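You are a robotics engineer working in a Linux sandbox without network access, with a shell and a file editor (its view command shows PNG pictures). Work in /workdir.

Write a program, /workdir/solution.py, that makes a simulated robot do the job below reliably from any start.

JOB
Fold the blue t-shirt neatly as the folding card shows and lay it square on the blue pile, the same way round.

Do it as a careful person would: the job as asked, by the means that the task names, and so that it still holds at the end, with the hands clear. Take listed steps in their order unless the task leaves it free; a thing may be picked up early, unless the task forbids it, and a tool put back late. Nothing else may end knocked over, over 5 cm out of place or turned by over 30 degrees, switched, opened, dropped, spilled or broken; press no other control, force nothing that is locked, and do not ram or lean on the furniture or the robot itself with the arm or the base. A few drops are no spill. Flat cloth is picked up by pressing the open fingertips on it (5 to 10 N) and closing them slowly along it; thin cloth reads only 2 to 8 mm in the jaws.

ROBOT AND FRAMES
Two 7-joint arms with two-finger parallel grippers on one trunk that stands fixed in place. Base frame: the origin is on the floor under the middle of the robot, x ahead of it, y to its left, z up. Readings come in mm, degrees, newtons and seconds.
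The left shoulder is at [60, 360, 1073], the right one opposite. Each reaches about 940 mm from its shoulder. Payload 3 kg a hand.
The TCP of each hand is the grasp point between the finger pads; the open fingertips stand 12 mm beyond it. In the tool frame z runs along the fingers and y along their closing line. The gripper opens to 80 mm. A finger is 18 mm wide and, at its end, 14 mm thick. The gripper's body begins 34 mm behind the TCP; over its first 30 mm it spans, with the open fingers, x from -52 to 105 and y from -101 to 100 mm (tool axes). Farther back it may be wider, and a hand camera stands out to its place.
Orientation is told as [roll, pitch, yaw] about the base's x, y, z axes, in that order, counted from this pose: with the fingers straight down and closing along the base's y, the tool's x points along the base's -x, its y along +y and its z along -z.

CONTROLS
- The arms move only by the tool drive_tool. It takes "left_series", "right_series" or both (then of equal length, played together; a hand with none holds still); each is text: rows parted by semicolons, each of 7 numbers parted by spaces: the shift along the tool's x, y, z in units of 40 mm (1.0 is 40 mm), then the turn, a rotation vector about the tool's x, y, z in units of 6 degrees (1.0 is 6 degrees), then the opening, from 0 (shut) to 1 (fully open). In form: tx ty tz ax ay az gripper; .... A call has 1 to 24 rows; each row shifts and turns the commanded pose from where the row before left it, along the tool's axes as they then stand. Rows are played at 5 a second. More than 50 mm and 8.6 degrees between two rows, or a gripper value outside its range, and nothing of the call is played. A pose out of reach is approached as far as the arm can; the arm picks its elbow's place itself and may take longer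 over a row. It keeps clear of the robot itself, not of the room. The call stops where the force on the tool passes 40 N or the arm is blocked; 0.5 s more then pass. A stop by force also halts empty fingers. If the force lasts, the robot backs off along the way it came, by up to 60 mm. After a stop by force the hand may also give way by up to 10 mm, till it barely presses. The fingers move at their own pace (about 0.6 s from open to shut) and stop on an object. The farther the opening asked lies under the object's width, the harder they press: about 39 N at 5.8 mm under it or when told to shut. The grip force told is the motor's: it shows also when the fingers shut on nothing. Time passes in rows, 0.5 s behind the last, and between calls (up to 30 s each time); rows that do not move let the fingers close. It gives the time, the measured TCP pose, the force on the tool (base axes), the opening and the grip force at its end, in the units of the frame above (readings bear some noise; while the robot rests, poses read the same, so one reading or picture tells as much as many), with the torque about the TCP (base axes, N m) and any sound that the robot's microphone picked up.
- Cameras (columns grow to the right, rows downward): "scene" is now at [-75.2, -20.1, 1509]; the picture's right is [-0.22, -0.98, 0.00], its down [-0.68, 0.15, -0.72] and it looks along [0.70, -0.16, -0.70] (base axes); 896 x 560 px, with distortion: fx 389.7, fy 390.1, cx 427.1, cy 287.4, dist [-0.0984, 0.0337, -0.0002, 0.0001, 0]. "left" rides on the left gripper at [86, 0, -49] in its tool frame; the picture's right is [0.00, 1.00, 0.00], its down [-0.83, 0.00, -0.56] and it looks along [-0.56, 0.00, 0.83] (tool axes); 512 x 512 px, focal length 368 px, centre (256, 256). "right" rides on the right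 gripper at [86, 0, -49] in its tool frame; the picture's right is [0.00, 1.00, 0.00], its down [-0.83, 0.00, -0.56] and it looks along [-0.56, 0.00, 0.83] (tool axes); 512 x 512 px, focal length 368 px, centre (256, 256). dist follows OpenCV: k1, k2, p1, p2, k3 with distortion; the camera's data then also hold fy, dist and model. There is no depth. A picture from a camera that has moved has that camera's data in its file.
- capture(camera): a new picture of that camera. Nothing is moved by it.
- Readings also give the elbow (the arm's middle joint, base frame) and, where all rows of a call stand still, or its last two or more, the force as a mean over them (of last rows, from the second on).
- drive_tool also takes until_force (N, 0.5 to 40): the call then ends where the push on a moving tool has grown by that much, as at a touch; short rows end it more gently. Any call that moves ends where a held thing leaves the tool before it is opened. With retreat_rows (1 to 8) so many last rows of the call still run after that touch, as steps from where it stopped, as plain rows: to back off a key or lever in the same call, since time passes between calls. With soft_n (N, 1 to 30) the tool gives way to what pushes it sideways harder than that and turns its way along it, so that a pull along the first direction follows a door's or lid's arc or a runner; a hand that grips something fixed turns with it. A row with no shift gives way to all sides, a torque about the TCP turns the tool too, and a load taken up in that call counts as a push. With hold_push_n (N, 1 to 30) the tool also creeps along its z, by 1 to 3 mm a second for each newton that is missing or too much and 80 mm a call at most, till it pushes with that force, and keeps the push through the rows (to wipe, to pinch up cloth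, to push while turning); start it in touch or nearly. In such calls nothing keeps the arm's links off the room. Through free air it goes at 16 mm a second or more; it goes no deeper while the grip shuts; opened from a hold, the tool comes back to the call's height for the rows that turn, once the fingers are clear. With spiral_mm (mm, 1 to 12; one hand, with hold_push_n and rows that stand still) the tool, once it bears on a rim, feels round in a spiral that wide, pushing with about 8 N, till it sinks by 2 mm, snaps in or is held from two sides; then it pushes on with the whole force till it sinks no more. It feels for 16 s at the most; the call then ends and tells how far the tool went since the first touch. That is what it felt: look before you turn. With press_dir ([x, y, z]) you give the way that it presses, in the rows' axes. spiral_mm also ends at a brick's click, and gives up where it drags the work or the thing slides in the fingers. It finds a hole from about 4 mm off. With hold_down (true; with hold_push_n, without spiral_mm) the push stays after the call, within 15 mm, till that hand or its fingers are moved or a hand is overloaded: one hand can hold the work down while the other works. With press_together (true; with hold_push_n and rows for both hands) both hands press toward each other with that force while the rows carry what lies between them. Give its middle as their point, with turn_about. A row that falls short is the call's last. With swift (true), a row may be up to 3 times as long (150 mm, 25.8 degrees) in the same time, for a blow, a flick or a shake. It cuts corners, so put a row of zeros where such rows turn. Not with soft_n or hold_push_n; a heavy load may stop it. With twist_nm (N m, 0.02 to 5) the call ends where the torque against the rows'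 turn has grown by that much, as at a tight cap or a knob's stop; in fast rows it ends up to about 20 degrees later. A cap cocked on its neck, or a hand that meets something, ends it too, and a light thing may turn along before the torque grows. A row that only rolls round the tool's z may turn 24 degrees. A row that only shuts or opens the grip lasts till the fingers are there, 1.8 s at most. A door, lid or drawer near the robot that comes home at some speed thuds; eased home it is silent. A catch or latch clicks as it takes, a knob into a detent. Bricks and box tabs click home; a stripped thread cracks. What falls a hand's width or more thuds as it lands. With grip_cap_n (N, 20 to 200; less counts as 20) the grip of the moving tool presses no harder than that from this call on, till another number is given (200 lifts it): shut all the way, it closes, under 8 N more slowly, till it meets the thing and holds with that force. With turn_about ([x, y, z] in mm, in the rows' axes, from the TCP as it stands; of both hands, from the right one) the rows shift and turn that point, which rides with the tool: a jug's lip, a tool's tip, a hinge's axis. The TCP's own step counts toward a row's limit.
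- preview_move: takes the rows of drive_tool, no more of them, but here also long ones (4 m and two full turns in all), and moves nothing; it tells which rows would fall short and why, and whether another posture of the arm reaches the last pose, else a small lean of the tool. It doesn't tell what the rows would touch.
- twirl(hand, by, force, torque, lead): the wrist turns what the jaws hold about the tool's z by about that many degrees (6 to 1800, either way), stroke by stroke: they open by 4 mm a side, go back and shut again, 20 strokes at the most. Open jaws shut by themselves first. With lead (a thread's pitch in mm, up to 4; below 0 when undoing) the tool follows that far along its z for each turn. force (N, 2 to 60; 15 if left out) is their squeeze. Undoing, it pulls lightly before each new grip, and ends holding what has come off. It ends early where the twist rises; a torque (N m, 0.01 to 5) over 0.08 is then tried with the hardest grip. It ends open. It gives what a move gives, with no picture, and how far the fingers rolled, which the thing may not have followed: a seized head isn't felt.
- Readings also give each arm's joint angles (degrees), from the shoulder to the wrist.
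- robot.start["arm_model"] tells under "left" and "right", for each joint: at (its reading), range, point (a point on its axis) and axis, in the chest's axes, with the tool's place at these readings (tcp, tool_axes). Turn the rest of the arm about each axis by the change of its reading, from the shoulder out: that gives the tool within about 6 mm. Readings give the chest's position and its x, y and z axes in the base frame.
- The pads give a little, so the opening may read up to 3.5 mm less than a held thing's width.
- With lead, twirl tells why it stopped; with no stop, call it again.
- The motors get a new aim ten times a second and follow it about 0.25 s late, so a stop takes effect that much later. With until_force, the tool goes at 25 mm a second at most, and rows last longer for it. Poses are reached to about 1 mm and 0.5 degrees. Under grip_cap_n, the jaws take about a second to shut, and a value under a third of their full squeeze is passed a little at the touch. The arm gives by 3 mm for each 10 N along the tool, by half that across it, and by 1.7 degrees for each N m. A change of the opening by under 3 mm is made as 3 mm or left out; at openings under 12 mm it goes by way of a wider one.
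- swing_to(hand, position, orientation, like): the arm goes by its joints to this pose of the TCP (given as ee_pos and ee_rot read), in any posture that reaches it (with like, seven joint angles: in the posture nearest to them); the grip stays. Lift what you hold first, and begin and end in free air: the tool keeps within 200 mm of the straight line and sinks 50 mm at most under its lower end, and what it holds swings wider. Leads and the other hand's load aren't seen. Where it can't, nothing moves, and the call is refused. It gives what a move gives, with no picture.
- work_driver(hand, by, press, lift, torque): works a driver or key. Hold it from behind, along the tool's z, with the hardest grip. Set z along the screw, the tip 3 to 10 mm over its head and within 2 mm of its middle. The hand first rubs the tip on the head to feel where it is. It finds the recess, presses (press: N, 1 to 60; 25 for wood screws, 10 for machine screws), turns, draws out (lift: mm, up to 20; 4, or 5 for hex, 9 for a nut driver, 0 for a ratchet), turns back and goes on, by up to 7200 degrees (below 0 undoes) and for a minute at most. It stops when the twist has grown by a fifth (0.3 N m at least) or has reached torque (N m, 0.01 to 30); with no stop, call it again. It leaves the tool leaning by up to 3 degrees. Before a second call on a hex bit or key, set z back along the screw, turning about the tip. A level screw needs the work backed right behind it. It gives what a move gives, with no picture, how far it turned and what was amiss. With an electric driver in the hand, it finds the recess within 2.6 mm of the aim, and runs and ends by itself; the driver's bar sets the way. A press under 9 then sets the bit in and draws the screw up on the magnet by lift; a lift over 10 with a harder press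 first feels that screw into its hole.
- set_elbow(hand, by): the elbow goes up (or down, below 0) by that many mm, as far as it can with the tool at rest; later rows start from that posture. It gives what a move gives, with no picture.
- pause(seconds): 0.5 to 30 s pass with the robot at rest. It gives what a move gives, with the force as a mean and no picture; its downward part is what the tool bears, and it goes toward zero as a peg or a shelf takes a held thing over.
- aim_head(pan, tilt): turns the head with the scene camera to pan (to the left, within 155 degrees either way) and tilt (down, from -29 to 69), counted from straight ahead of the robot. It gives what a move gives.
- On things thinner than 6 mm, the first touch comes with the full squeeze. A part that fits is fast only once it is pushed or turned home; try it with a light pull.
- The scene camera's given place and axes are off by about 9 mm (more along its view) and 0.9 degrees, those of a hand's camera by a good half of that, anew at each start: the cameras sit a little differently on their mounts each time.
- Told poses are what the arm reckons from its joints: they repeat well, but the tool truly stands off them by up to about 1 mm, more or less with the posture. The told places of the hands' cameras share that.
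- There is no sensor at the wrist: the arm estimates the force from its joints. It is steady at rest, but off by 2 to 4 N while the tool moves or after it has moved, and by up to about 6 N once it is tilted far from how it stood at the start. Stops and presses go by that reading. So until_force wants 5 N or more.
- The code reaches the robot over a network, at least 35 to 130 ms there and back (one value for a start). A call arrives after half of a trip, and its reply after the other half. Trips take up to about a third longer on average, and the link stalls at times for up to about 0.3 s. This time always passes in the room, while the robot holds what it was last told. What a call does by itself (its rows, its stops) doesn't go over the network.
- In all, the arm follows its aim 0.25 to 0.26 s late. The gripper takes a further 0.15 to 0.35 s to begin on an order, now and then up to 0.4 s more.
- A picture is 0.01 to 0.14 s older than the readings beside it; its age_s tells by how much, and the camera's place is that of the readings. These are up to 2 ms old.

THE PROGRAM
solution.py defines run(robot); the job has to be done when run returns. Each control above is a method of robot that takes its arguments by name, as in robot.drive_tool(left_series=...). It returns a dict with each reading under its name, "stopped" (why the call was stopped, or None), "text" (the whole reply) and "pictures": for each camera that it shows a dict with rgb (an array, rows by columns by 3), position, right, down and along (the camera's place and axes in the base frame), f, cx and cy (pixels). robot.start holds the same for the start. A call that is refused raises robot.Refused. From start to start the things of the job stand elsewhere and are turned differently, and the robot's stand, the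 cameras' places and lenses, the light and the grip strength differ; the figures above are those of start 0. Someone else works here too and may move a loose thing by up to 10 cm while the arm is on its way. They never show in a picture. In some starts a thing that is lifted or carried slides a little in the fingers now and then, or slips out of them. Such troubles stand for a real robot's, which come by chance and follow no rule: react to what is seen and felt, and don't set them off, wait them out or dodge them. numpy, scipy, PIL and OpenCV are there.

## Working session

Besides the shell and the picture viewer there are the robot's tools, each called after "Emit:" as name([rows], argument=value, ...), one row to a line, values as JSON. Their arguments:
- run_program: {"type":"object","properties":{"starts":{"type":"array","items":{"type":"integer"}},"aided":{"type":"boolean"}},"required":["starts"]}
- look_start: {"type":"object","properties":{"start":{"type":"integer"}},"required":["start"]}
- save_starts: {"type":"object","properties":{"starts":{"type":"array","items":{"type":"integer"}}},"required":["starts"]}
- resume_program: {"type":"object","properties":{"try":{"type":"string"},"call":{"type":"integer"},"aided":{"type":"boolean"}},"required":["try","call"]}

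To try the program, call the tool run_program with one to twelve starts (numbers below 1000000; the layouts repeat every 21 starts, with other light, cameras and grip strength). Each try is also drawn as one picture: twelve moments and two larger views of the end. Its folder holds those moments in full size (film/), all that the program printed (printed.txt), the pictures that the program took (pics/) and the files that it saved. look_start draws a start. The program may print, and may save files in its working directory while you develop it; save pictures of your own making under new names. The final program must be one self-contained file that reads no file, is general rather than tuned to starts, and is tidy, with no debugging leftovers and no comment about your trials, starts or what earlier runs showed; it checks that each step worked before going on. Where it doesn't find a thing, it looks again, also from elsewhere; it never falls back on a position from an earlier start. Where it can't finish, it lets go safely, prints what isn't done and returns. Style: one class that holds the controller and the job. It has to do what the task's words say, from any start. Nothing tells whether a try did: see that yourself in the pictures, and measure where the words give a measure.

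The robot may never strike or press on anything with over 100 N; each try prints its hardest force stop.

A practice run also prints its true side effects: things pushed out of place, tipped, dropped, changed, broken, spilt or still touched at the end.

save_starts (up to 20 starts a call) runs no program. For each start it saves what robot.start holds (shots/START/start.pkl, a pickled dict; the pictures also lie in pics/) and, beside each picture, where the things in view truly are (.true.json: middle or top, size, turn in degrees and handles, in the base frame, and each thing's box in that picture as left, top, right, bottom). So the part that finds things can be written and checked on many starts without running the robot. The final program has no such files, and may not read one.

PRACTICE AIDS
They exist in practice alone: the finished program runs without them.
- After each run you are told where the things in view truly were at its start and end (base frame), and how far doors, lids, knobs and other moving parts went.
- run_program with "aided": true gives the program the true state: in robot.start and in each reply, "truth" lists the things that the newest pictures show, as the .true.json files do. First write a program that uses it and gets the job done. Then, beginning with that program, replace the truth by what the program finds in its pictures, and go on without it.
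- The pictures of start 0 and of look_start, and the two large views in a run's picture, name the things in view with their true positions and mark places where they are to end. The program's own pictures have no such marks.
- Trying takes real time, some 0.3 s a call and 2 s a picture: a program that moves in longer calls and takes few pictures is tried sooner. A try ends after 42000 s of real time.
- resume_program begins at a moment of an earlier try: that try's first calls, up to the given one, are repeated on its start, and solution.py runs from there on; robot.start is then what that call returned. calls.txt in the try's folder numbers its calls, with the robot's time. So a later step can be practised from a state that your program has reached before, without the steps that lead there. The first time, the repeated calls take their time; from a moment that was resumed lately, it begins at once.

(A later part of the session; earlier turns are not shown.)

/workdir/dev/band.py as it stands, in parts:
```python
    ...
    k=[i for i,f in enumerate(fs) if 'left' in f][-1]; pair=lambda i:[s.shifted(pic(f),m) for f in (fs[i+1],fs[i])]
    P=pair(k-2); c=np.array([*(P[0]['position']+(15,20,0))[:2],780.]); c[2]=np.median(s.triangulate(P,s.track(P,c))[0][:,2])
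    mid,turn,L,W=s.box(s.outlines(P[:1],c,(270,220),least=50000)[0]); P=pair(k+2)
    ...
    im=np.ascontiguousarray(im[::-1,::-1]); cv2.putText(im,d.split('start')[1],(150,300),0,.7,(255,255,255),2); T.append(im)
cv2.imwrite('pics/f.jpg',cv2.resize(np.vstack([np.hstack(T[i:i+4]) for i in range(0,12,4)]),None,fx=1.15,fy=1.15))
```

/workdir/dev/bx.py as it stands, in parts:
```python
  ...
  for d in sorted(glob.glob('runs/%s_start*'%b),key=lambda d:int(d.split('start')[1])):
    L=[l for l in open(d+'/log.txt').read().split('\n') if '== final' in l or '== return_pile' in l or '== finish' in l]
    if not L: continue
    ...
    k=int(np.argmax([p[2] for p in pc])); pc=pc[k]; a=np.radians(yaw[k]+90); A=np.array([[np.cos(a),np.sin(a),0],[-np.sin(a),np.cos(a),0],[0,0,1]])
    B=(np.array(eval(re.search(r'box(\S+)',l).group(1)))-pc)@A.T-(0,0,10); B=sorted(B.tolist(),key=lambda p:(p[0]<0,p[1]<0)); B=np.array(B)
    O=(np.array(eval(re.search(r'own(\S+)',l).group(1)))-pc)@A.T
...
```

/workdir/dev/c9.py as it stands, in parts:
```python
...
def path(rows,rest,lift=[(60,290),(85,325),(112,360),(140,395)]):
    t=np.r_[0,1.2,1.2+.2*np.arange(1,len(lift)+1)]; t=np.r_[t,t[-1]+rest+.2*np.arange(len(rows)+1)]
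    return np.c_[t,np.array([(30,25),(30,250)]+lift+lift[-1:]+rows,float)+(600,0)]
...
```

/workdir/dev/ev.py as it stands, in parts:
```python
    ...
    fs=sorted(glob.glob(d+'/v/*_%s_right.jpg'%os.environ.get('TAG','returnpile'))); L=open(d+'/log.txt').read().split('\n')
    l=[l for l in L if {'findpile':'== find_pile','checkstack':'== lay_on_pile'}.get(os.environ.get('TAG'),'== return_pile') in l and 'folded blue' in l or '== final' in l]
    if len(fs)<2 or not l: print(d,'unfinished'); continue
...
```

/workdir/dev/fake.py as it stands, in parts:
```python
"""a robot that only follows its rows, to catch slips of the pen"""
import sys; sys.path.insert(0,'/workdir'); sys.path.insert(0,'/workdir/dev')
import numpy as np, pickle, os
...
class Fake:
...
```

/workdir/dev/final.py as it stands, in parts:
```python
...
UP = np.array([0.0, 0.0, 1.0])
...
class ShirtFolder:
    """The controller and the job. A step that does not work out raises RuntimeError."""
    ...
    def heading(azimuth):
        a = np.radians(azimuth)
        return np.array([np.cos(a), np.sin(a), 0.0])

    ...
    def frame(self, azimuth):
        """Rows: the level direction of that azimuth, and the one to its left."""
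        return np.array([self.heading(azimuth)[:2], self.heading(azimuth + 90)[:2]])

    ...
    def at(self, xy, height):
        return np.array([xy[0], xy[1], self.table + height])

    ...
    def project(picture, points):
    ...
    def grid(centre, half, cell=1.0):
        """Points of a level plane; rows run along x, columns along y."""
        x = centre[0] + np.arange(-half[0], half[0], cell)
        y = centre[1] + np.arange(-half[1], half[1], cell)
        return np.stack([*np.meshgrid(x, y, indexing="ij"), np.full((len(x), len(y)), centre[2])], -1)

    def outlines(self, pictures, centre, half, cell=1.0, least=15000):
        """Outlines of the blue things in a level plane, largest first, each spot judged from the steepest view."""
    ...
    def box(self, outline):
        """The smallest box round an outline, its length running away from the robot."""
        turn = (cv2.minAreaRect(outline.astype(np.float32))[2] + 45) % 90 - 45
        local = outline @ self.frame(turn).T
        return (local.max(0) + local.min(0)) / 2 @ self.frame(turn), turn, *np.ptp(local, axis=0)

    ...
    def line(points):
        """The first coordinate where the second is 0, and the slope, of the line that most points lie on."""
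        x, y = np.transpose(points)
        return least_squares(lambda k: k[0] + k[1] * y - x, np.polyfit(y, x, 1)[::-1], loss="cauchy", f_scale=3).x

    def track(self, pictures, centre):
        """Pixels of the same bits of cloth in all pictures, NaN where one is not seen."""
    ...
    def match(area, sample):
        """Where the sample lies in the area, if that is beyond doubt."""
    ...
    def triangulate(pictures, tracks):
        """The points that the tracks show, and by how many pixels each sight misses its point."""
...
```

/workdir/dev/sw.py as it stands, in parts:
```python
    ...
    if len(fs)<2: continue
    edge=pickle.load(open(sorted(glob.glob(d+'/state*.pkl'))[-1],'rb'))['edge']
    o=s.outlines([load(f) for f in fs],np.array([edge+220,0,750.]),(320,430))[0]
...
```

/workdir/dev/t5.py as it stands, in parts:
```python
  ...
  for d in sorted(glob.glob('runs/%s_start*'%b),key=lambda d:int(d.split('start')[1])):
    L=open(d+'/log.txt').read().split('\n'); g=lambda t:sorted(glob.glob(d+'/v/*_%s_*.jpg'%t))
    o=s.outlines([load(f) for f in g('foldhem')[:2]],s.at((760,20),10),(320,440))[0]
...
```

```bash
cd /workdir && time python dev/st.py 042 045 > /tmp/st.txt; cat /tmp/st.txt
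```

```text
300 strip 253 253 251 |250| 251 247  packet 265 254 249 256  final 281 277 264 252  jut L  6 R  7  off line L  2 R  2  boxed 12  strip near [19 14  9  7 11 27] far [272 267 260 257 262 274]
301 strip 262 260 261 |257| 259 257  packet 295 299 279 266  final 293 294 277 266  jut L  7 R  7  off line L  7 R  2  boxed  9  strip near [11  8  4  4  5  8] far [273 268 265 261 264 265]
302 strip 259 257 257 |259| 263 262  packet 277 286 265 264  final 279 274 264 259  jut L  5 R  8  off line L  1 R  2  boxed  9  strip near [ 9  4 -2 -5 -6 -2] far [268 261 255 254 257 260]
303 strip 267 267 264 |259| 255 254  packet 288 285 275 267  final 286 284 271 263  jut L  7 R  7  off line L  4 R  2  boxed  9  strip near [21 15  9  8 11 16] far [288 282 273 267 266 270]
304 strip 259 254 252 |249| 250 241  packet 257 259 259 253  final 275 274 257 255  jut L  7 R  6  off line L  1 R  5  boxed  8  strip near [20 16 10  8  9 24] far [279 270 262 257 259 265]
305 strip 254 259 263 |263| 257 266  packet 333 322 291 272  final 286 291 282 268  jut L  7 R  4  off line L  3 R  1  boxed  8  strip near [22 19 13 11 14 21] far [276 278 276 274 271 287]
306 strip 258 255 249 |248| 245 248  packet 263 268 261 254  final 274 269 256 256  jut L  5 R 11  off line L  3 R  4  boxed 10  strip near [16 11  6  2  9 15] far [274 266 255 250 254 263]
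307 strip 258 260 257 |254| 251 253  packet 278 278 268 261  final 285 277 263 254  jut L 10 R  8  off line L  3 R  1  boxed 13  strip near [16 11  9  9  9 14] far [274 271 266 263 260 267]
308 strip 250 257 253 |250| 253 248  packet 270 279 260 257  final 280 274 264 256  jut L  5 R  9  off line L  2 R  1  boxed 14  strip near [20 16 11 11 12 17] far [270 273 264 261 265 265]
309 strip 256 255 249 |248| 247 248  packet 293 299 272 255  final 300 294 268 255  jut L 12 R 11  off line L  4 R  2  boxed 17  strip near [20 16 13 11 14 22] far [276 271 262 259 261 270]
310 strip 252 260 266 |264| 263 264  packet 305 303 287 271  final 300 299 277 272  jut L  9 R  8  off line L  4 R  4  boxed 10  strip near [13  7  2  0  1  1] far [265 267 268 264 264 265]
311 strip 256 255 257 |262| 264 261  packet 290 288 272 259  final 280 279 265 260  jut L  5 R  8  off line L  4 R  1  boxed  7  strip near [ 8  5 -2 -6 -7  1] far [264 260 255 256 257 262]
312 strip 262 263 259 |256| 256 264  packet 303 299 275 264  final 294 293 270 262  jut L 11 R  8  off line L  9 R  1  boxed 11  strip near [10  7  4  4  8 11] far [272 270 263 260 264 275]
313 strip 248 251 249 |253| 250 259  packet 256 256 250 253  final 280 275 263 263  jut L  5 R 10  off line L  5 R  5  boxed 13  strip near [19 12  7  3  9 15] far [267 263 256 256 259 274]
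314 strip 264 259 249 |239| 237 251  packet 265 264 261 252  final 277 270 257 251  jut L  7 R 12  off line L  2 R  2  boxed 13  strip near [15  9  1 -3  3 15] far [279 268 250 236 240 266]
315 strip 258 257 255 |254| 256 261  packet 268 268 265 262  final 289 285 272 258  jut L  4 R  6  off line L  2 R  2  boxed 10  strip near [16 10  6  2  1  4] far [274 267 261 256 257 265]
316 strip 257 259 256 |260| 252 246  packet 286 291 281 263  final 289 296 280 256  jut L  9 R  7  off line L  3 R  2  boxed  9  strip near [23 16  9  6 10 18] far [280 275 265 266 262 264]
317 strip 254 254 256 |262| 259 262  packet 275 272 270 265  final 281 278 260 256  jut L  8 R  8  off line L  6 R  2  boxed 11  strip near [10  6  1 -3 -3 -3] far [264 260 257 259 256 259]
318 strip 252 251 249 |252| 257 249  packet 282 285 265 256  final 279 271 256 251  jut L 10 R  8  off line L  5 R  2  boxed 10  strip near [19 14 10 11  5 17] far [271 265 259 263 262 266]
319 strip 263 264 265 |268| 266 262  packet 280 286 282 274  final 295 290 276 269  jut L  5 R  9  off line L  4 R  1  boxed  8  strip near [11  6  1 -2 -2  5] far [274 270 266 266 264 267]
320 strip 263 263 259 |255| 250 253  packet 315 298 275 258  final 305 300 276 259  jut L 10 R 10  off line L  4 R  2  boxed 13  strip near [11  7  3  2  1  5] far [274 270 262 257 251 258]
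321 strip 251 251 253 |249| 247 252  packet 264 270 267 258  final 291 273 258 254  jut L 11 R 18  off line L  4 R 10  boxed 24  strip near [17 11  4  2  7 16] far [268 262 257 251 254 268]
322 strip 248 247 250 |248| 256 259  packet 275 276 258 252  final 280 276 261 258  jut L  6 R  9  off line L  4 R  2  boxed 10  strip near [16 12  6  4  2  5] far [264 259 256 252 258 264]
323 strip 258 258 260 |257| 256 256  packet 284 286 274 266  final 293 284 268 261  jut L  6 R 12  off line L  3 R  3  boxed 17  strip near [13  8  0 -3 -1  4] far [271 266 260 254 255 260]
mean [257. 257. 256. 255. 254. 255. 282. 282. 269. 261. 286. 282. 267. 259.
   7.   9.   4.   3.  11.]
std  [ 5.  5.  5.  7.  7.  7. 18. 16. 10.  6.  8. 10.  8.  6.  2.  3.  2.  2.
  4.]
real	0m13.626s
user	0m11.426s
sys	0m1.566s
```

```bash
cd /workdir && python - <<'E'
import re,numpy as np
R=[]
for l in open('/tmp/st.txt'):
    if not re.match(r'\d{3} strip',l): continue
    v=[int(x) for x in re.findall(r'-?\d+',l)]
    R.append(v)
R=np.array(R,float); names='id s70 s140 s250 s368 s500 s640 p290 p220 p120 p35 f110 f40 fm60 fm145 jL jR oL oR box n0 n1 n2 n3 n4 n5 F0 F1 F2 F3 F4 F5'.split()
d=dict(zip(names,R.T)); y=np.maximum(d['f110'],d['f40'])
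for n in names[1:]:
    c=np.corrcoef(d[n],y)[0,1]; print(n,'r %.2f slope %.2f'%(c,np.polyfit(d[n],y,1)[0]))
X=np.c_[d['s70'],d['s250'],d['s368'],d['s640'],np.ones(len(y))]; k=np.linalg.lstsq(X,y,rcond=None)[0]; print(k,(y-X@k).std(),y.std())
E
```

```text
s70 r 0.24 slope 0.40
s140 r 0.51 slope 0.95
s250 r 0.57 slope 0.92
s368 r 0.42 slope 0.55
s500 r 0.19 slope 0.26
s640 r 0.25 slope 0.31
p290 r 0.67 slope 0.32
p220 r 0.67 slope 0.36
p120 r 0.71 slope 0.59
p35 r 0.52 slope 0.71
f110 r 0.98 slope 1.01
f40 r 0.92 slope 0.82
fm60 r 0.78 slope 0.86
fm145 r 0.48 slope 0.75
jL r 0.51 slope 1.92
jR r 0.07 slope 0.21
oL r 0.34 slope 1.64
oR r -0.05 slope -0.23
box r 0.22 slope 0.51
n0 r -0.12 slope -0.23
n1 r -0.12 slope -0.24
n2 r -0.02 slope -0.05
n3 r 0.04 slope 0.07
n4 r 0.03 slope 0.04
n5 r -0.16 slope -0.16
F0 r 0.12 slope 0.18
F1 r 0.34 slope 0.53
F2 r 0.51 slope 0.75
F3 r 0.41 slope 0.49
F4 r 0.24 slope 0.35
F5 r 0.06 slope 0.09
[-0.16762306  1.34918989 -0.24801004 -0.15748666 88.18069927] 6.959392819685048 8.637671850678283
```

View /workdir/pics/b.jpg

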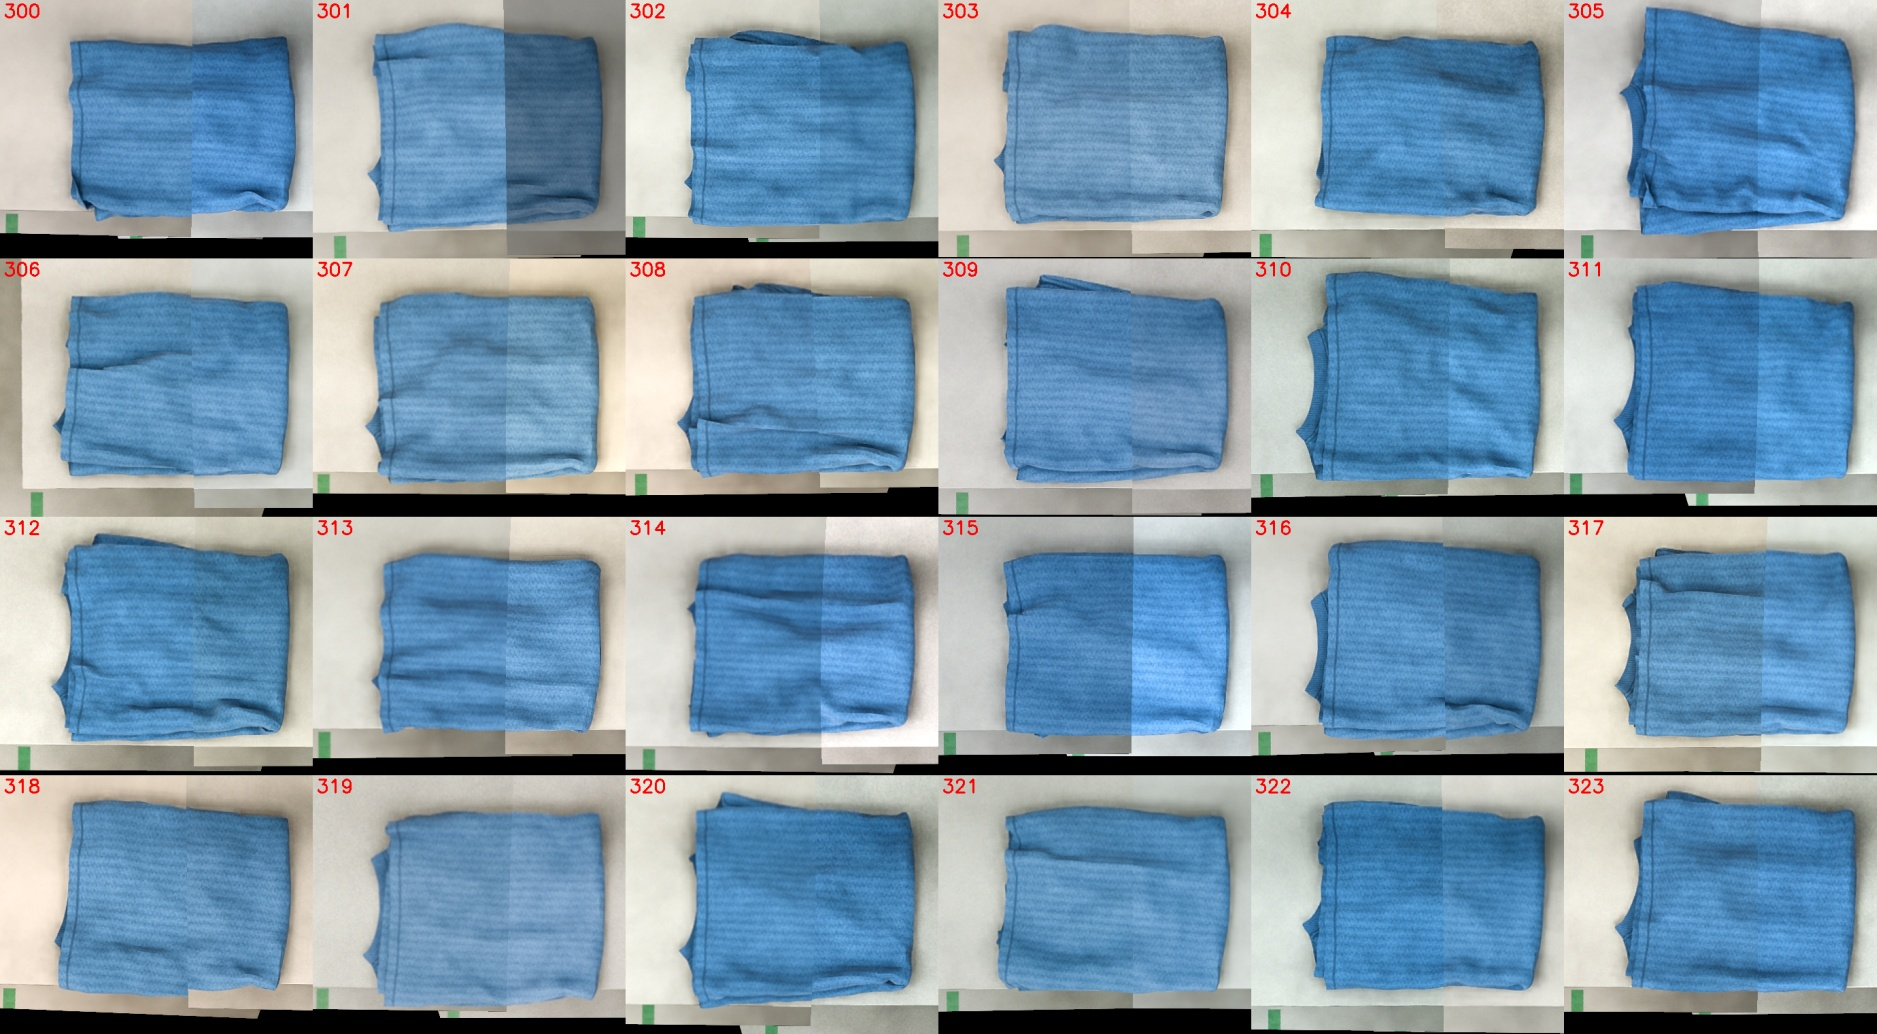

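```bash
cd /workdir && cat dev/hg.py; for b in 031 032 034 036 037 041; do echo $b $(ls runs/${b}_start*/v/*carried*scene.jpg 2>/dev/null | wc -l) $(ls runs/${b}_start*/v/*lifted*scene.jpg 2>/dev/null | wc -l); done; ls runs/036_start72/v | grep jpg | tr '\n' ' '; head -1 -q runs/03[1246]_start*/log.txt | cut -c1-200
```

```text
"""neck and hem corners relative to the hands while hanging, and on the pile"""
import sys,glob,re,numpy as np
f=lambda v:'(%4d,%4d,%4d)'%tuple(v)
for b in sys.argv[1:]:
 for d in sorted(glob.glob('runs/%s_start*'%b),key=lambda d:int(d.split('start')[1])):
    L=open(d+'/log.txt').read().split('\n'); txt='%-4s'%d.split('start')[1]
    for l in [l for l in L if re.match(r'\d+ (lifted|carried|laid)',l)][1:]:
        g=lambda k:np.array(eval(re.search(k+r'(\[\S+)',l).group(1)),float); a,c=g(' L'),g(' R'); u=(a-c)*(1,1,0); u/=np.linalg.norm(u)
        A=np.array([[u[1],-u[0],0],u,[0,0,1]]); txt+=' %s%s'%(l.split()[1][:4],f(A@(g('neck')-(a+c)/2)))
    print(txt)
031 0 0
032 0 0
034 0 0
036 0 0
037 0 0
041 0 0
002_getready_scene.jpg 004_getready_left.jpg 005_getready_right.jpg 007_getready_left.jpg 008_getready_right.jpg 010_getready_left.jpg 011_getready_right.jpg 013_getready_left.jpg 014_getready_right.jpg 016_getready_left.jpg 017_getready_right.jpg 019_getready_left.jpg 020_getready_right.jpg 025_takeside_left.jpg 026_takeside_right.jpg 028_takeside_right.jpg 032_pinched_left.jpg 033_pinched_right.jpg 041_foldfarside_left.jpg 042_foldfarside_right.jpg 046_pinched_left.jpg 047_pinched_right.jpg 056_foldhem_left.jpg 057_foldhem_right.jpg 062_pinched_right.jpg 069_pinched_right.jpg 075_pinched_left.jpg 085_fetchpile_right.jpg 087_fetchpile_right.jpg 095_fetchpile_right.jpg 097_fetchpile_right.jpg 100_layonpile_left.jpg 101_layonpile_right.jpg 107_pinched_right.jpg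 113_pinched_left.jpg 122_checkstack_right.jpg 124_checkstack_right.jpg 131_returnpile_right.jpg 133_returnpile_right.jpg 135_final_right.jpg 147_pat_right.jpg 149_pat_right.jpg {'joints': 1, 'inset': 38, 'margin': 12, 'roll': 6, 'end': -143}
{'joints': 1, 'inset': 38, 'margin': 18, 'roll': 6, 'end': -148}
{'joints': 1, 'inset': 43, 'margin': 12, 'roll': 6, 'end': -143}
{'joints': 1, 'inset': 43, 'margin': 18, 'roll': 6, 'end': -148}
{'joints': 1, 'inset': 48, 'margin': 12, 'roll': 6, 'end': -143}
{'joints': 1, 'inset': 48, 'margin': 18, 'roll': 6, 'end': -148}
{'joints': 1, 'inset': 38, 'margin': 12, 'roll': 10, 'end': -143}
{'joints': 1, 'inset': 38, 'margin': 18, 'roll': 10, 'end': -148}
{'joints': 1, 'inset': 43, 'margin': 12, 'roll': 10, 'end': -143}
{'joints': 1, 'inset': 43, 'margin': 18, 'roll': 10, 'end': -148}
{'joints': 1, 'inset': 48, 'margin': 12, 'roll': 10, 'end': -143}
{'joints': 1, 'inset': 48, 'margin': 18, 'roll': 10, 'end': -148}
{'joints': 1, 'stereo': 1, 'pace': 54, 'skew': 6, 'out': 268, 'lag': 6}
{'joints': 1, 'stereo': 1, 'pace': 62, 'skew': 6, 'out': 268, 'lag': 6}
{'joints': 1, 'stereo': 1, 'pace': 70, 'skew': 6, 'out': 268, 'lag': 6}
{'joints': 1, 'stereo': 1, 'pace': 54, 'skew': 13, 'out': 268, 'lag': 6}
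{'joints': 1, 'stereo': 1, 'pace': 62, 'skew': 13, 'out': 268, 'lag': 6}
{'joints': 1, 'stereo': 1, 'pace': 70, 'skew': 13, 'out': 268, 'lag': 6}
{'joints': 1, 'stereo': 1, 'pace': 54, 'skew': 6, 'out': 261, 'lag': 10}
{'joints': 1, 'stereo': 1, 'pace': 62, 'skew': 6, 'out': 261, 'lag': 10}
{'joints': 1, 'stereo': 1, 'pace': 70, 'skew': 6, 'out': 261, 'lag': 10}
{'joints': 1, 'stereo': 1, 'pace': 54, 'skew': 13, 'out': 261, 'lag': 10}
{'joints': 1, 'stereo': 1, 'pace': 62, 'skew': 13, 'out': 261, 'lag': 10}
{'joints': 1, 'stereo': 1, 'pace': 70, 'skew': 13, 'out': 261, 'lag': 10}
{'joints': 1, 'pace': 68, 'skew': 13, 'top': 265}
{'joints': 1, 'pace': 76, 'skew': 13, 'top': 265}
{'joints': 1, 'pace': 68, 'skew': 18, 'top': 265}
{'joints': 1, 'pace': 76, 'skew': 18, 'top': 265}
{'joints': 1, 'pace': 68, 'skew': 13, 'top': 257}
{'joints': 1, 'pace': 76, 'skew': 13, 'top': 257}
{'joints': 1, 'pace': 68, 'skew': 18, 'top': 257}
{'joints': 1, 'pace': 76, 'skew': 18, 'top': 257}
{'joints': 1, 'pace': 68, 'skew': 13, 'top': 249}
{'joints': 1, 'pace': 76, 'skew': 13, 'top': 249}
{'joints': 1, 'pace': 68, 'skew': 18, 'top': 249}
{'joints': 1, 'pace': 76, 'skew': 18, 'top': 249}
{'joints': 1, 'extra': 0, 'twist': 10, 'near_twist': 10}
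{'joints': 1, 'extra': 8, 'twist': 10, 'near_twist': 10}
{'joints': 1, 'extra': 16, 'twist': 10, 'near_twist': 10}
{'joints': 1, 'extra': 0, 'twist': 15, 'near_twist': 15}
{'joints': 1, 'extra': 8, 'twist': 15, 'near_twist': 15}
{'joints': 1, 'extra': 16, 'twist': 15, 'near_twist': 15}
{'joints': 1, 'extra': 0, 'twist': 10, 'near_twist': 10}
{'joints': 1, 'extra': 8, 'twist': 10, 'near_twist': 10}
{'joints': 1, 'extra': 16, 'twist': 10, 'near_twist': 10}
{'joints': 1, 'extra': 0, 'twist': 15, 'near_twist': 15}
{'joints': 1, 'extra': 8, 'twist': 15, 'near_twist': 15}
{'joints': 1, 'extra': 16, 'twist': 15, 'near_twist': 15}
```

```bash
cd /workdir && cat > dev/reg.py <<'E'
"""packet widths against final widths in dev runs"""
import sys; sys.path.insert(0,'/workdir/dev')
import numpy as np, os, cv2, glob, pickle, re
import fake, final as S
fake.S=S
def load(f):
    p=pickle.load(open(f[:-4]+'.cam','rb')); p['rgb']=cv2.imread(f)[...,::-1].copy(); p['free']=np.unpackbits(p['free']).reshape(p['rgb'].shape[:2]); return p
s=S.ShirtFolder(fake.Fake()); s.table=740.; out={}
for b in sys.argv[1:]:
  for d in sorted(glob.glob('runs/%s_start*'%b),key=lambda d:int(d.split('start')[1])):
   try:
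    L=open(d+'/log.txt').read(); par=eval(L.split('\n')[0]); g=lambda n:[load(f) for f in sorted(glob.glob(d+'/v/*_%s_*.jpg'%n))[:2]]
    e=pickle.load(open(sorted(glob.glob(d+'/state*.pkl'))[-1],'rb'))['edge']
    ext=lambda o,y:np.ptp(o[abs(o[:,1]-y)<12,0])
    o=s.outlines(g('foldhem'),s.at((e+170,0),10),(200,400))[0]; sx=[ext(o,o[:,1].min()+v) for v in (70,140,250,368,500,640)]
    o=s.outlines(g('layonpile'),s.at((max(e+124,660),200),14),(200,260))[0]; px=[ext(o,o[:,1].min()+v) for v in (290,220,120,35)]
    P=g('checkstack')[::-1]; c=np.array([*(P[0]['position']+(15,20,0))[:2],780.]); c[2]=np.median(s.triangulate(P,s.track(P,c))[0][:,2])
    l=[l for l in L.split('\n') if ('== final' in l or '== return_pile' in l or '== finish' in l) and 'box' in l][-1]
    B=np.array(eval(re.search(r'box(\S+)',l).group(1))); B=B[np.argsort(-B[:,0])]; W=np.linalg.norm((B[0]-B[1])[:2])
    fs=sorted(glob.glob(d+'/v/*_right.jpg')); fs=[f for f in fs if re.search('returnpile|finish|findpile',f)][-2:]
    P=[load(f) for f in fs][::-1]; c=np.array([*(P[0]['position']+(15,20,0))[:2],780.]); c[2]=np.median(s.triangulate(P,s.track(P,c))[0][:,2])
    o=s.outlines(P[:1],c,(270,220),least=50000)[0]; mid,turn=s.box(o)[:2]; xs=np.arange(-155,125,5)
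    def sides(turn):
        q=(o-mid)@s.frame(turn).T; return [np.array([(sg*q[abs(q[:,0]-x)<3,1]).max() for x in xs]) for sg in (1,-1)]
    le,ri=sides(turn); turn+=np.degrees(np.arctan(s.line(np.c_[(le-ri)/2,xs])[1])); le,ri=sides(turn); w=le+ri
    fw=[w[abs(xs-x)<13].max() for x in (110,40,-60,-145)]
    out[d[5:]]=r=np.r_[par.get('twist',10),sx,px,fw,le.max()-np.median(le),ri.max()-np.median(ri),W]
    print(d[5:].ljust(13),'tw %4.1f strip %3.0f %3.0f %3.0f |%3.0f| %3.0f %3.0f  packet %3.0f %3.0f %3.0f %3.0f  final %3.0f %3.0f %3.0f %3.0f jut %2.0f %2.0f  true %3.0f'%tuple(r),flush=True)
   except Exception as x: print(d,'--',repr(x)[:60])
pickle.dump(out,open('/tmp/reg.pkl','wb'))
E
python dev/reg.py 034 036 037 041
```

```text
034_start60   tw 10.0 strip 261 260 256 |250| 246 259  packet 285 282 271 262  final 284 280 262 258 jut 13  3  true 289
034_start61   tw 10.0 strip 271 271 269 |270| 260 258  packet 321 313 298 277  final 317 308 289 267 jut  9 11  true 322
034_start62   tw 10.0 strip 272 272 274 |271| 266 262  packet 294 293 287 270  final 290 293 284 270 jut  7  5  true 285
034_start63   tw 10.0 strip 254 253 251 |249| 253 261  packet 281 281 266 257  final 297 290 266 256 jut 11 11  true 297
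034_start64   tw 10.0 strip 254 259 259 |265| 264 268  packet 322 310 288 266  final 294 294 283 277 jut  8  3  true 305
runs/034_start65 -- IndexError('list index out of range')
034_start66   tw 10.0 strip 269 262 258 |256| 252 256  packet 309 312 281 260  final 295 287 265 254 jut 16  9  true 304
034_start67   tw 10.0 strip 255 254 255 |250| 250 263  packet 299 297 268 254  final 289 285 262 255 jut  9 11  true 283
034_start68   tw 10.0 strip 254 252 248 |244| 243 248  packet 298 290 268 248  final 284 278 258 251 jut 13  4  true 297
034_start69   tw 10.0 strip 265 259 261 |255| 245 246  packet 295 299 279 264  final 291 283 263 257 jut 11 11  true 288
034_start70   tw 10.0 strip 264 268 266 |262| 257 253  packet 294 291 284 269  final 294 290 271 263 jut 11 12  true 299
034_start71   tw 10.0 strip 257 262 262 |267| 252 253  packet 293 293 276 267  final 296 292 275 264 jut  9  7  true 304
036_start72   tw 10.0 strip 262 267 267 |270| 266 257  packet 321 312 283 275  final 294 284 273 260 jut  6 10  true 301
036_start73   tw 10.0 strip 247 248 253 |255| 251 244  packet 288 279 275 263  final 275 282 274 252 jut  7  6  true 265
036_start74   tw 10.0 strip 260 261 261 |259| 260 263  packet 290 292 278 266  final 285 282 263 254 jut 12  8  true 273
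036_start75   tw 15.0 strip 256 254 251 |246| 248 254  packet 270 278 265 266  final 273 270 253 253 jut  9  8  true 246
036_start76   tw 15.0 strip 251 256 258 |258| 261 259  packet 290 294 285 261  final 282 284 263 248 jut  6 12  true 258
036_start77   tw 15.0 strip 266 261 256 |250| 250 261  packet 264 272 263 254  final 276 276 264 252 jut  5  9  true 256
036_start78   tw 10.0 strip 255 253 247 |245| 246 255  packet 291 287 265 252  final 289 281 263 253 jut 10 10  true 293
036_start79   tw 10.0 strip 262 265 262 |264| 267 259  packet 291 293 282 271  final 295 290 269 263 jut  9 13  true 285
036_start80   tw 10.0 strip 267 271 271 |267| 263 262  packet 287 292 286 275  final 290 288 276 269 jut  7  5  true 297
036_start81   tw 15.0 strip 255 261 258 |257| 257 256  packet 281 280 276 259  final 294 284 273 264 jut  7 10  true 285
036_start82   tw 15.0 strip 254 253 249 |247| 246 253  packet 246 271 265 255  final 270 267 253 246 jut  6  8  true 232
036_start83   tw 15.0 strip 260 258 253 |253| 250 253  packet 284 285 268 257  final 280 275 261 251 jut  5 12  true 296
037_start96   tw 10.0 strip 261 267 273 |274| 266 261  packet 336 316 289 276  final 293 283 279 272 jut  5 10  true 277
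037_start97   tw 10.0 strip 259 263 262 |262| 261 256  packet 276 287 279 268  final 298 295 278 262 jut  8  9  true 297
037_start98   tw 10.0 strip 257 258 256 |257| 254 255  packet 276 283 268 264  final 289 281 257 250 jut  5 14  true 305
037_start99   tw 10.0 strip 265 269 265 |263| 255 253  packet 287 296 281 262  final 289 291 277 263 jut  4  6  true 305
037_start100  tw 10.0 strip 255 257 250 |246| 239 255  packet 297 292 279 252  final 291 289 272 261 jut  5 19  true 301
037_start101  tw 10.0 strip 261 260 258 |257| 254 260  packet 292 288 274 259  final 292 283 263 261 jut  9 13  true 298
037_start102  tw 10.0 strip 261 258 252 |249| 255 255  packet 310 297 276 250  final 292 290 267 260 jut  6 11  true 291
037_start103  tw 10.0 strip 264 264 259 |257| 257 260  packet 291 282 273 260  final 291 285 265 258 jut 10 11  true 304
037_start104  tw 10.0 strip 269 279 274 |265| 260 258  packet 317 323 289 278  final 301 299 280 271 jut 10 10  true 266
037_start105  tw 10.0 strip 259 265 259 |253| 248 259  packet 306 299 282 257  final 287 291 276 258 jut  8  8  true 289
runs/037_start106 -- IndexError('list index out of range')
037_start107  tw 10.0 strip 263 268 267 |274| 267 262  packet 282 289 279 276  final 292 286 269 266 jut  8  9  true 295
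041_start108  tw 12.0 strip 255 253 252 |249| 244 237  packet 258 269 255 255  final 271 267 252 247 jut  6  7  true 273
041_start109  tw 10.0 strip 257 257 257 |259| 264 259  packet 288 300 272 257  final 294 282 266 261 jut  7 16  true 306
041_start110  tw 12.0 strip 260 260 260 |255| 252 253  packet 285 280 278 270  final 273 269 263 259 jut  5  5  true 240
041_start111  tw 12.0 strip 268 266 264 |258| 249 266  packet 276 278 281 279  final 284 280 280 269 jut  3  4  true 275
041_start112  tw 10.0 strip 259 259 255 |254| 246 240  packet 282 285 274 258  final 294 278 262 255 jut  8 19  true 276
041_start113  tw 12.0 strip 254 262 260 |263| 265 263  packet 278 292 282 264  final 295 288 266 259 jut 10 11  true 295
041_start114  tw 12.0 strip 254 258 259 |259| 260 255  packet 258 260 253 262  final 268 270 261 266 jut  5  3  true 243
041_start115  tw 10.0 strip 264 265 264 |254| 249 244  packet 295 287 272 264  final 281 279 273 262 jut  4  6  true 260
041_start116  tw 12.0 strip 257 260 261 |261| 254 254  packet 308 293 282 267  final 280 277 267 263 jut  4  4  true 284
041_start117  tw 12.0 strip 258 258 258 |254| 251 266  packet 297 287 274 272  final 283 281 261 254 jut  9  8  true 286
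041_start118  tw 10.0 strip 257 257 254 |252| 254 258  packet 281 286 264 254  final 281 278 257 251 jut  9 10  true 279
041_start119  tw 12.0 strip 261 258 259 |259| 260 256  packet 283 286 270 263  final 272 268 256 259 jut  4  7  true 272
```

```bash
cd /workdir && cat > dev/tops.py <<'E'
"""end top views of dev runs: tops.py glob [tag]"""
import sys; sys.path.insert(0,'/workdir/dev')
import numpy as np, cv2, glob, pickle, re
import fake, final as S
fake.S=S; UP=S.UP
def load(f):
    p=pickle.load(open(f[:-4]+'.cam','rb')); p['rgb']=cv2.imread(f)[...,::-1].copy(); p['free']=np.unpackbits(p['free']).reshape(p['rgb'].shape[:2]); return p
s=S.ShirtFolder(fake.Fake()); s.table=740.; T=[]
for d in sorted(glob.glob('runs/'+sys.argv[1]),key=lambda d:int(d.split('start')[1])):
    fs=[f for f in sorted(glob.glob(d+'/v/*_right.jpg')) if re.search(sys.argv[2] if len(sys.argv)>2 else 'returnpile|finish|findpile',f)][-2:]
    if len(fs)<2: continue
    P=[load(f) for f in fs][::-1]; c=np.array([*(P[0]['position']+(15,20,0))[:2],780.]); c[2]=np.median(s.triangulate(P,s.track(P,c))[0][:,2])
    mid,turn=s.box(s.outlines(P[:1],c,(270,220),least=50000)[0])[:2]
    A=np.array([s.heading(turn),s.heading(turn+90),UP]); flat=s.grid((0,0,0),(205,175))@A+(*mid,c[2])
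    im=cv2.remap(np.ascontiguousarray(P[0]['rgb'][...,::-1]),s.project(P[0],flat),None,cv2.INTER_CUBIC); im=cv2.convertScaleAbs(im,alpha=200/np.percentile(im[100:350,80:280,0],60))
    im=np.ascontiguousarray(im[::-1,::-1]); cv2.putText(im,d.split('start')[1],(5,20),0,.7,(0,0,255),2); T.append(im)
while len(T)%4: T.append(T[0]*0)
cv2.imwrite('pics/f.jpg',cv2.resize(np.vstack([np.hstack(T[i:i+4]) for i in range(0,len(T),4)]),None,fx=1.15,fy=1.15))
E
python dev/tops.py '041_start*'; python - <<'E'
import pickle,re,numpy as np
D=pickle.load(open('/tmp/reg.pkl','rb')); A=[r[:17] for r in D.values()]
for l in open('/tmp/st.txt'):
    if re.match(r'\d{3} strip',l): A.append([10]+[int(x) for x in re.findall(r'-?\d+',l)][1:17])
A=np.array(A,float); d=dict(zip('tw s70 s140 s250 s368 s500 s640 p290 p220 p120 p35 f110 f40 fm60 fm145 jL jR'.split(),A.T)); y=np.maximum(d['f110'],d['f40']); d['t']=np.minimum(d['tw'],12.5)
for cols in (['t'],['t','p120'],['t','p220'],['t','s250'],['t','s70','s368'],['t','s140','s368'],['t','p220','s250'],['t','p220','p35'],['t','s70','s250','s368','s640','p220']):
    X=np.c_[np.array([d[c] for c in cols]).T,np.ones(len(y))]; k=np.linalg.lstsq(X,y,rcond=None)[0]; s=(y-X@k).std(ddof=X.shape[1]); print(cols,k.round(2),'se',(s*np.sqrt(np.diag(np.linalg.inv(X.T@X))))[:-1].round(2),'res %.1f'%s,len(y))
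for t in (10,12,15): m=d['tw']==t; print(t,m.sum(),y[m].mean().round(),y[m].std().round(),np.maximum(d['jL'],d['jR'])[m].mean().round(1),(np.maximum(d['jL'],d['jR'])[m]>15).sum(),d['p220'][m].mean().round(),d['s250'][m].mean().round())
E
```

```text
['t'] [ -4.83 337.97] se [1.08] res 8.1 70
['t', 'p120'] [ -4.09   0.57 175.43] se [0.77 0.07] res 5.7 70
['t', 'p220'] [ -3.37   0.37 217.21] se [0.86 0.05] res 6.2 70
['t', 's250'] [ -4.39   0.61 176.49] se [0.96 0.13] res 7.1 70
['t', 's70', 's368'] [ -4.21   0.26   0.44 151.88] se [0.96 0.17 0.12] res 7.1 70
['t', 's140', 's368'] [ -4.22   0.51   0.24 138.62] se [0.93 0.19 0.15] res 6.9 70
['t', 'p220', 's250'] [ -3.44   0.31   0.22 177.38] se [0.85 0.06 0.14] res 6.2 70
['t', 'p220', 'p35'] [-3.5600e+00  3.2000e-01  1.6000e-01  1.8855e+02] se [0.86 0.06 0.11] res 6.2 70
['t', 's70', 's250', 's368', 's640', 'p220'] [-3.3600e+00  1.8000e-01 -1.3000e-01  2.4000e-01  4.0000e-02  3.0000e-01
  1.4862e+02] se [0.87 0.2  0.33 0.24 0.13 0.07] res 6.2 70
10 56 290.0 8.0 10.3 5 289.0 258.0
12 8 278.0 8.0 6.6 0 281.0 259.0
15 6 279.0 8.0 10.1 0 280.0 254.0
```

View /workdir/pics/f.jpg

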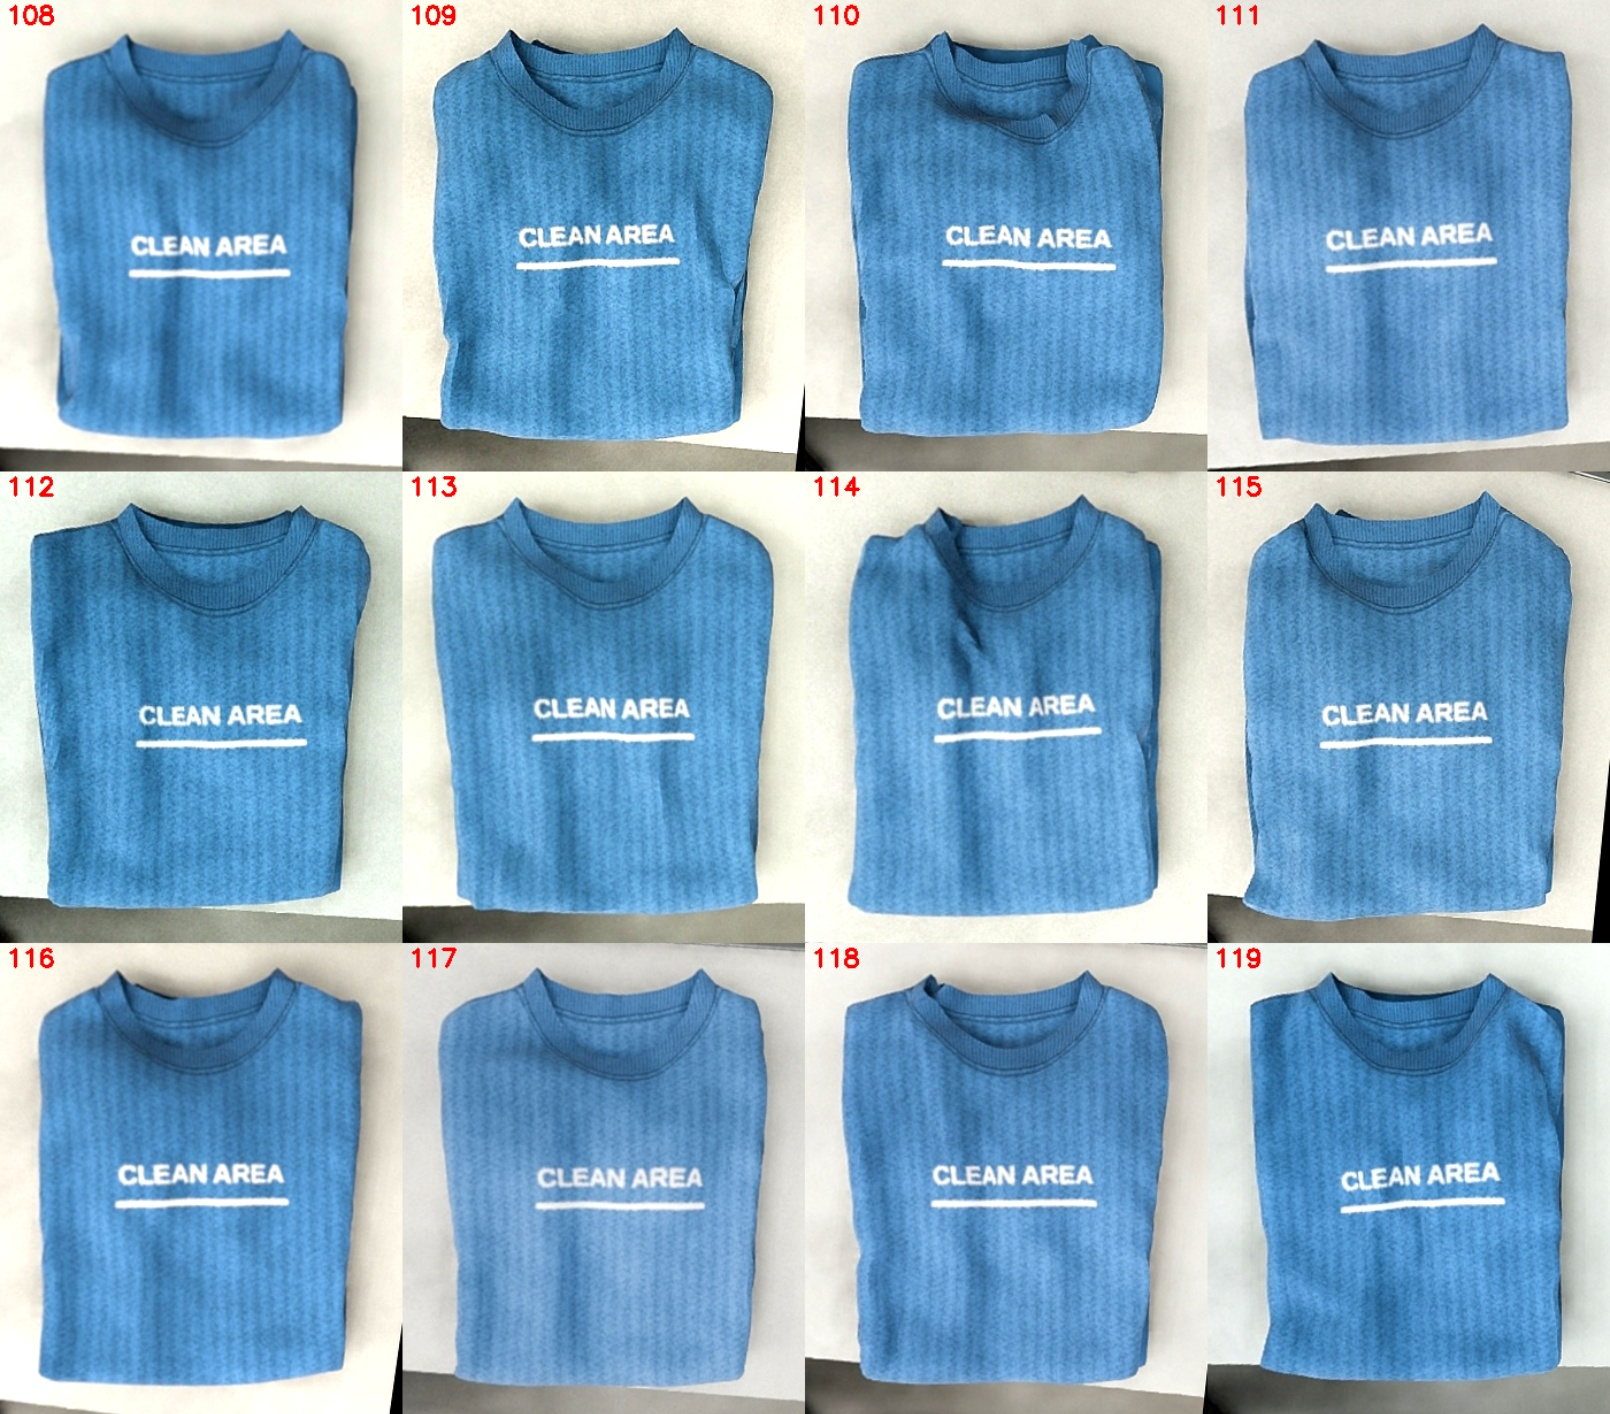

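```bash
cd /workdir && python dev/ev2.py 042 | cut -c1-105; python dev/ev2.py 045 | cut -c1-105; python dev/band.py 045; grep -n "aside\b.*=\|cuff_radius" dev/sol_037.py dev/sol_041.py | head
```

```text
300 pile 355x284 | laid 357x280 turn -0.5 med 28 p99 40 near -168/-170 far 185 L 133/136 R 129/145 | end 
301 pile 355x285 | laid 354x290 turn  0.3 med 30 p99 50 near -175/-176 far 178 L 136/142 R 141/148 | end 
302 pile 355x285 | laid 348x278 turn  1.9 med 36 p99 47 near -173/-180 far 172 L 137/146 R 124/132 | end 
303 pile 359x287 | laid 353x281 turn  1.0 med 34 p99 51 near -178/-180 far 176 L 131/136 R 140/146 | end 
304 pile 356x288 | laid 351x273 turn -1.6 med 36 p99 48 near -166/-169 far 184 L 131/139 R 132/141 | end 
305 pile 359x288 | laid 361x292 turn  0.4 med 33 p99 51 near -177/-179 far 182 L 142/146 R 138/146 | end 
306 pile 357x286 | laid 344x273 turn  1.5 med 39 p99 53 near -177/-180 far 168 L 130/138 R 123/131 | end 
307 pile 353x284 | laid 345x276 turn  0.5 med 33 p99 47 near -173/-176 far 169 L 128/132 R 133/145 | end 
308 pile 355x285 | laid 350x281 turn  3.7 med 35 p99 49 near -178/-184 far 174 L 140/149 R 123/132 | end 
309 pile 359x288 | laid 352x306 turn  4.0 med 31 p99 43 near -180/-188 far 177 L 137/158 R 137/146 | end 
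310 pile 356x285 | laid 355x305 turn  3.3 med 29 p99 46 near -173/-177 far 187 L 146/159 R 133/142 | end 
311 pile 354x284 | laid 353x285 turn  4.0 med 36 p99 48 near -179/-185 far 177 L 139/150 R 124/133 | end 
312 pile 353x283 | laid 358x295 turn  2.0 med 27 p99 36 near -179/-183 far 179 L 138/151 R 136/144 | end 
313 pile 354x283 | laid 354x275 turn  1.9 med 30 p99 42 near -172/-176 far 183 L 132/140 R 127/134 | end 
314 pile 356x284 | laid 345x275 turn  2.8 med 38 p99 50 near -172/-186 far 169 L 133/142 R 123/131 | end 
315 pile 356x285 | laid 353x282 turn  2.7 med 33 p99 41 near -178/-180 far 178 L 139/148 R 129/134 | end 
316 pile 355x285 | laid 364x302 turn  0.4 med 27 p99 41 near -183/-190 far 175 L 140/151 R 139/151 | end 
317 pile 357x285 | laid 357x276 turn  3.1 med 34 p99 49 near -175/-181 far 182 L 129/143 R 126/133 | end 
318 pile 357x286 | laid 352x278 turn  0.7 med 61 p99 61 near -169/-173 far 181 L 126/135 R 132/142 | end 
319 pile 361x289 | laid 360x291 turn  1.3 med 38 p99 53 near -173/-181 far 182 L 138/151 R 133/138 | end 
320 pile 356x284 | laid 358x307 turn  4.3 med 27 p99 39 near -180/-185 far 182 L 138/157 R 140/148 | end 
321 pile 354x284 | laid 362x289 turn  2.2 med 29 p99 49 near -173/-183 far 184 L 131/140 R 129/145 | end 
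322 pile 358x287 | laid 361x284 turn  2.8 med 32 p99 53 near -177/-182 far 186 L 135/147 R 127/136 | end 
323 pile 355x284 | laid 362x288 turn  3.0 med 29 p99 41 near -178/-185 far 183 L 138/148 R 130/140 | end 
dev/sol_037.py:91:        aside = np.sqrt(arm @ arm - along ** 2) - WRIST_ASIDE
dev/sol_037.py:640:        arcs = {"left": (self.p.get("hem_radius", 86), 55, 0), "right": (self.p.get("cuff_radius", 202), 148, 35)}
dev/sol_037.py:822:        aside = self.p.get("aside", 7) + max(self.pile[3] - self.home[3], 0) / 2
dev/sol_037.py:903:            ahead, aside = (self.heading(self.pile[1] + face)[:2] for face in (0, -90))
dev/sol_041.py:91:        aside = np.sqrt(arm @ arm - along ** 2) - WRIST_ASIDE
dev/sol_041.py:640:        arcs = {"left": (self.p.get("hem_radius", 86), 55, 0), "right": (self.p.get("cuff_radius", 202), 148, 35)}
dev/sol_041.py:822:        aside = self.p.get("aside", 7) + max(self.pile[3] - self.home[3], 0) / 2
dev/sol_041.py:903:            ahead, aside = (self.heading(self.pile[1] + face)[:2] for face in (0, -90))
```

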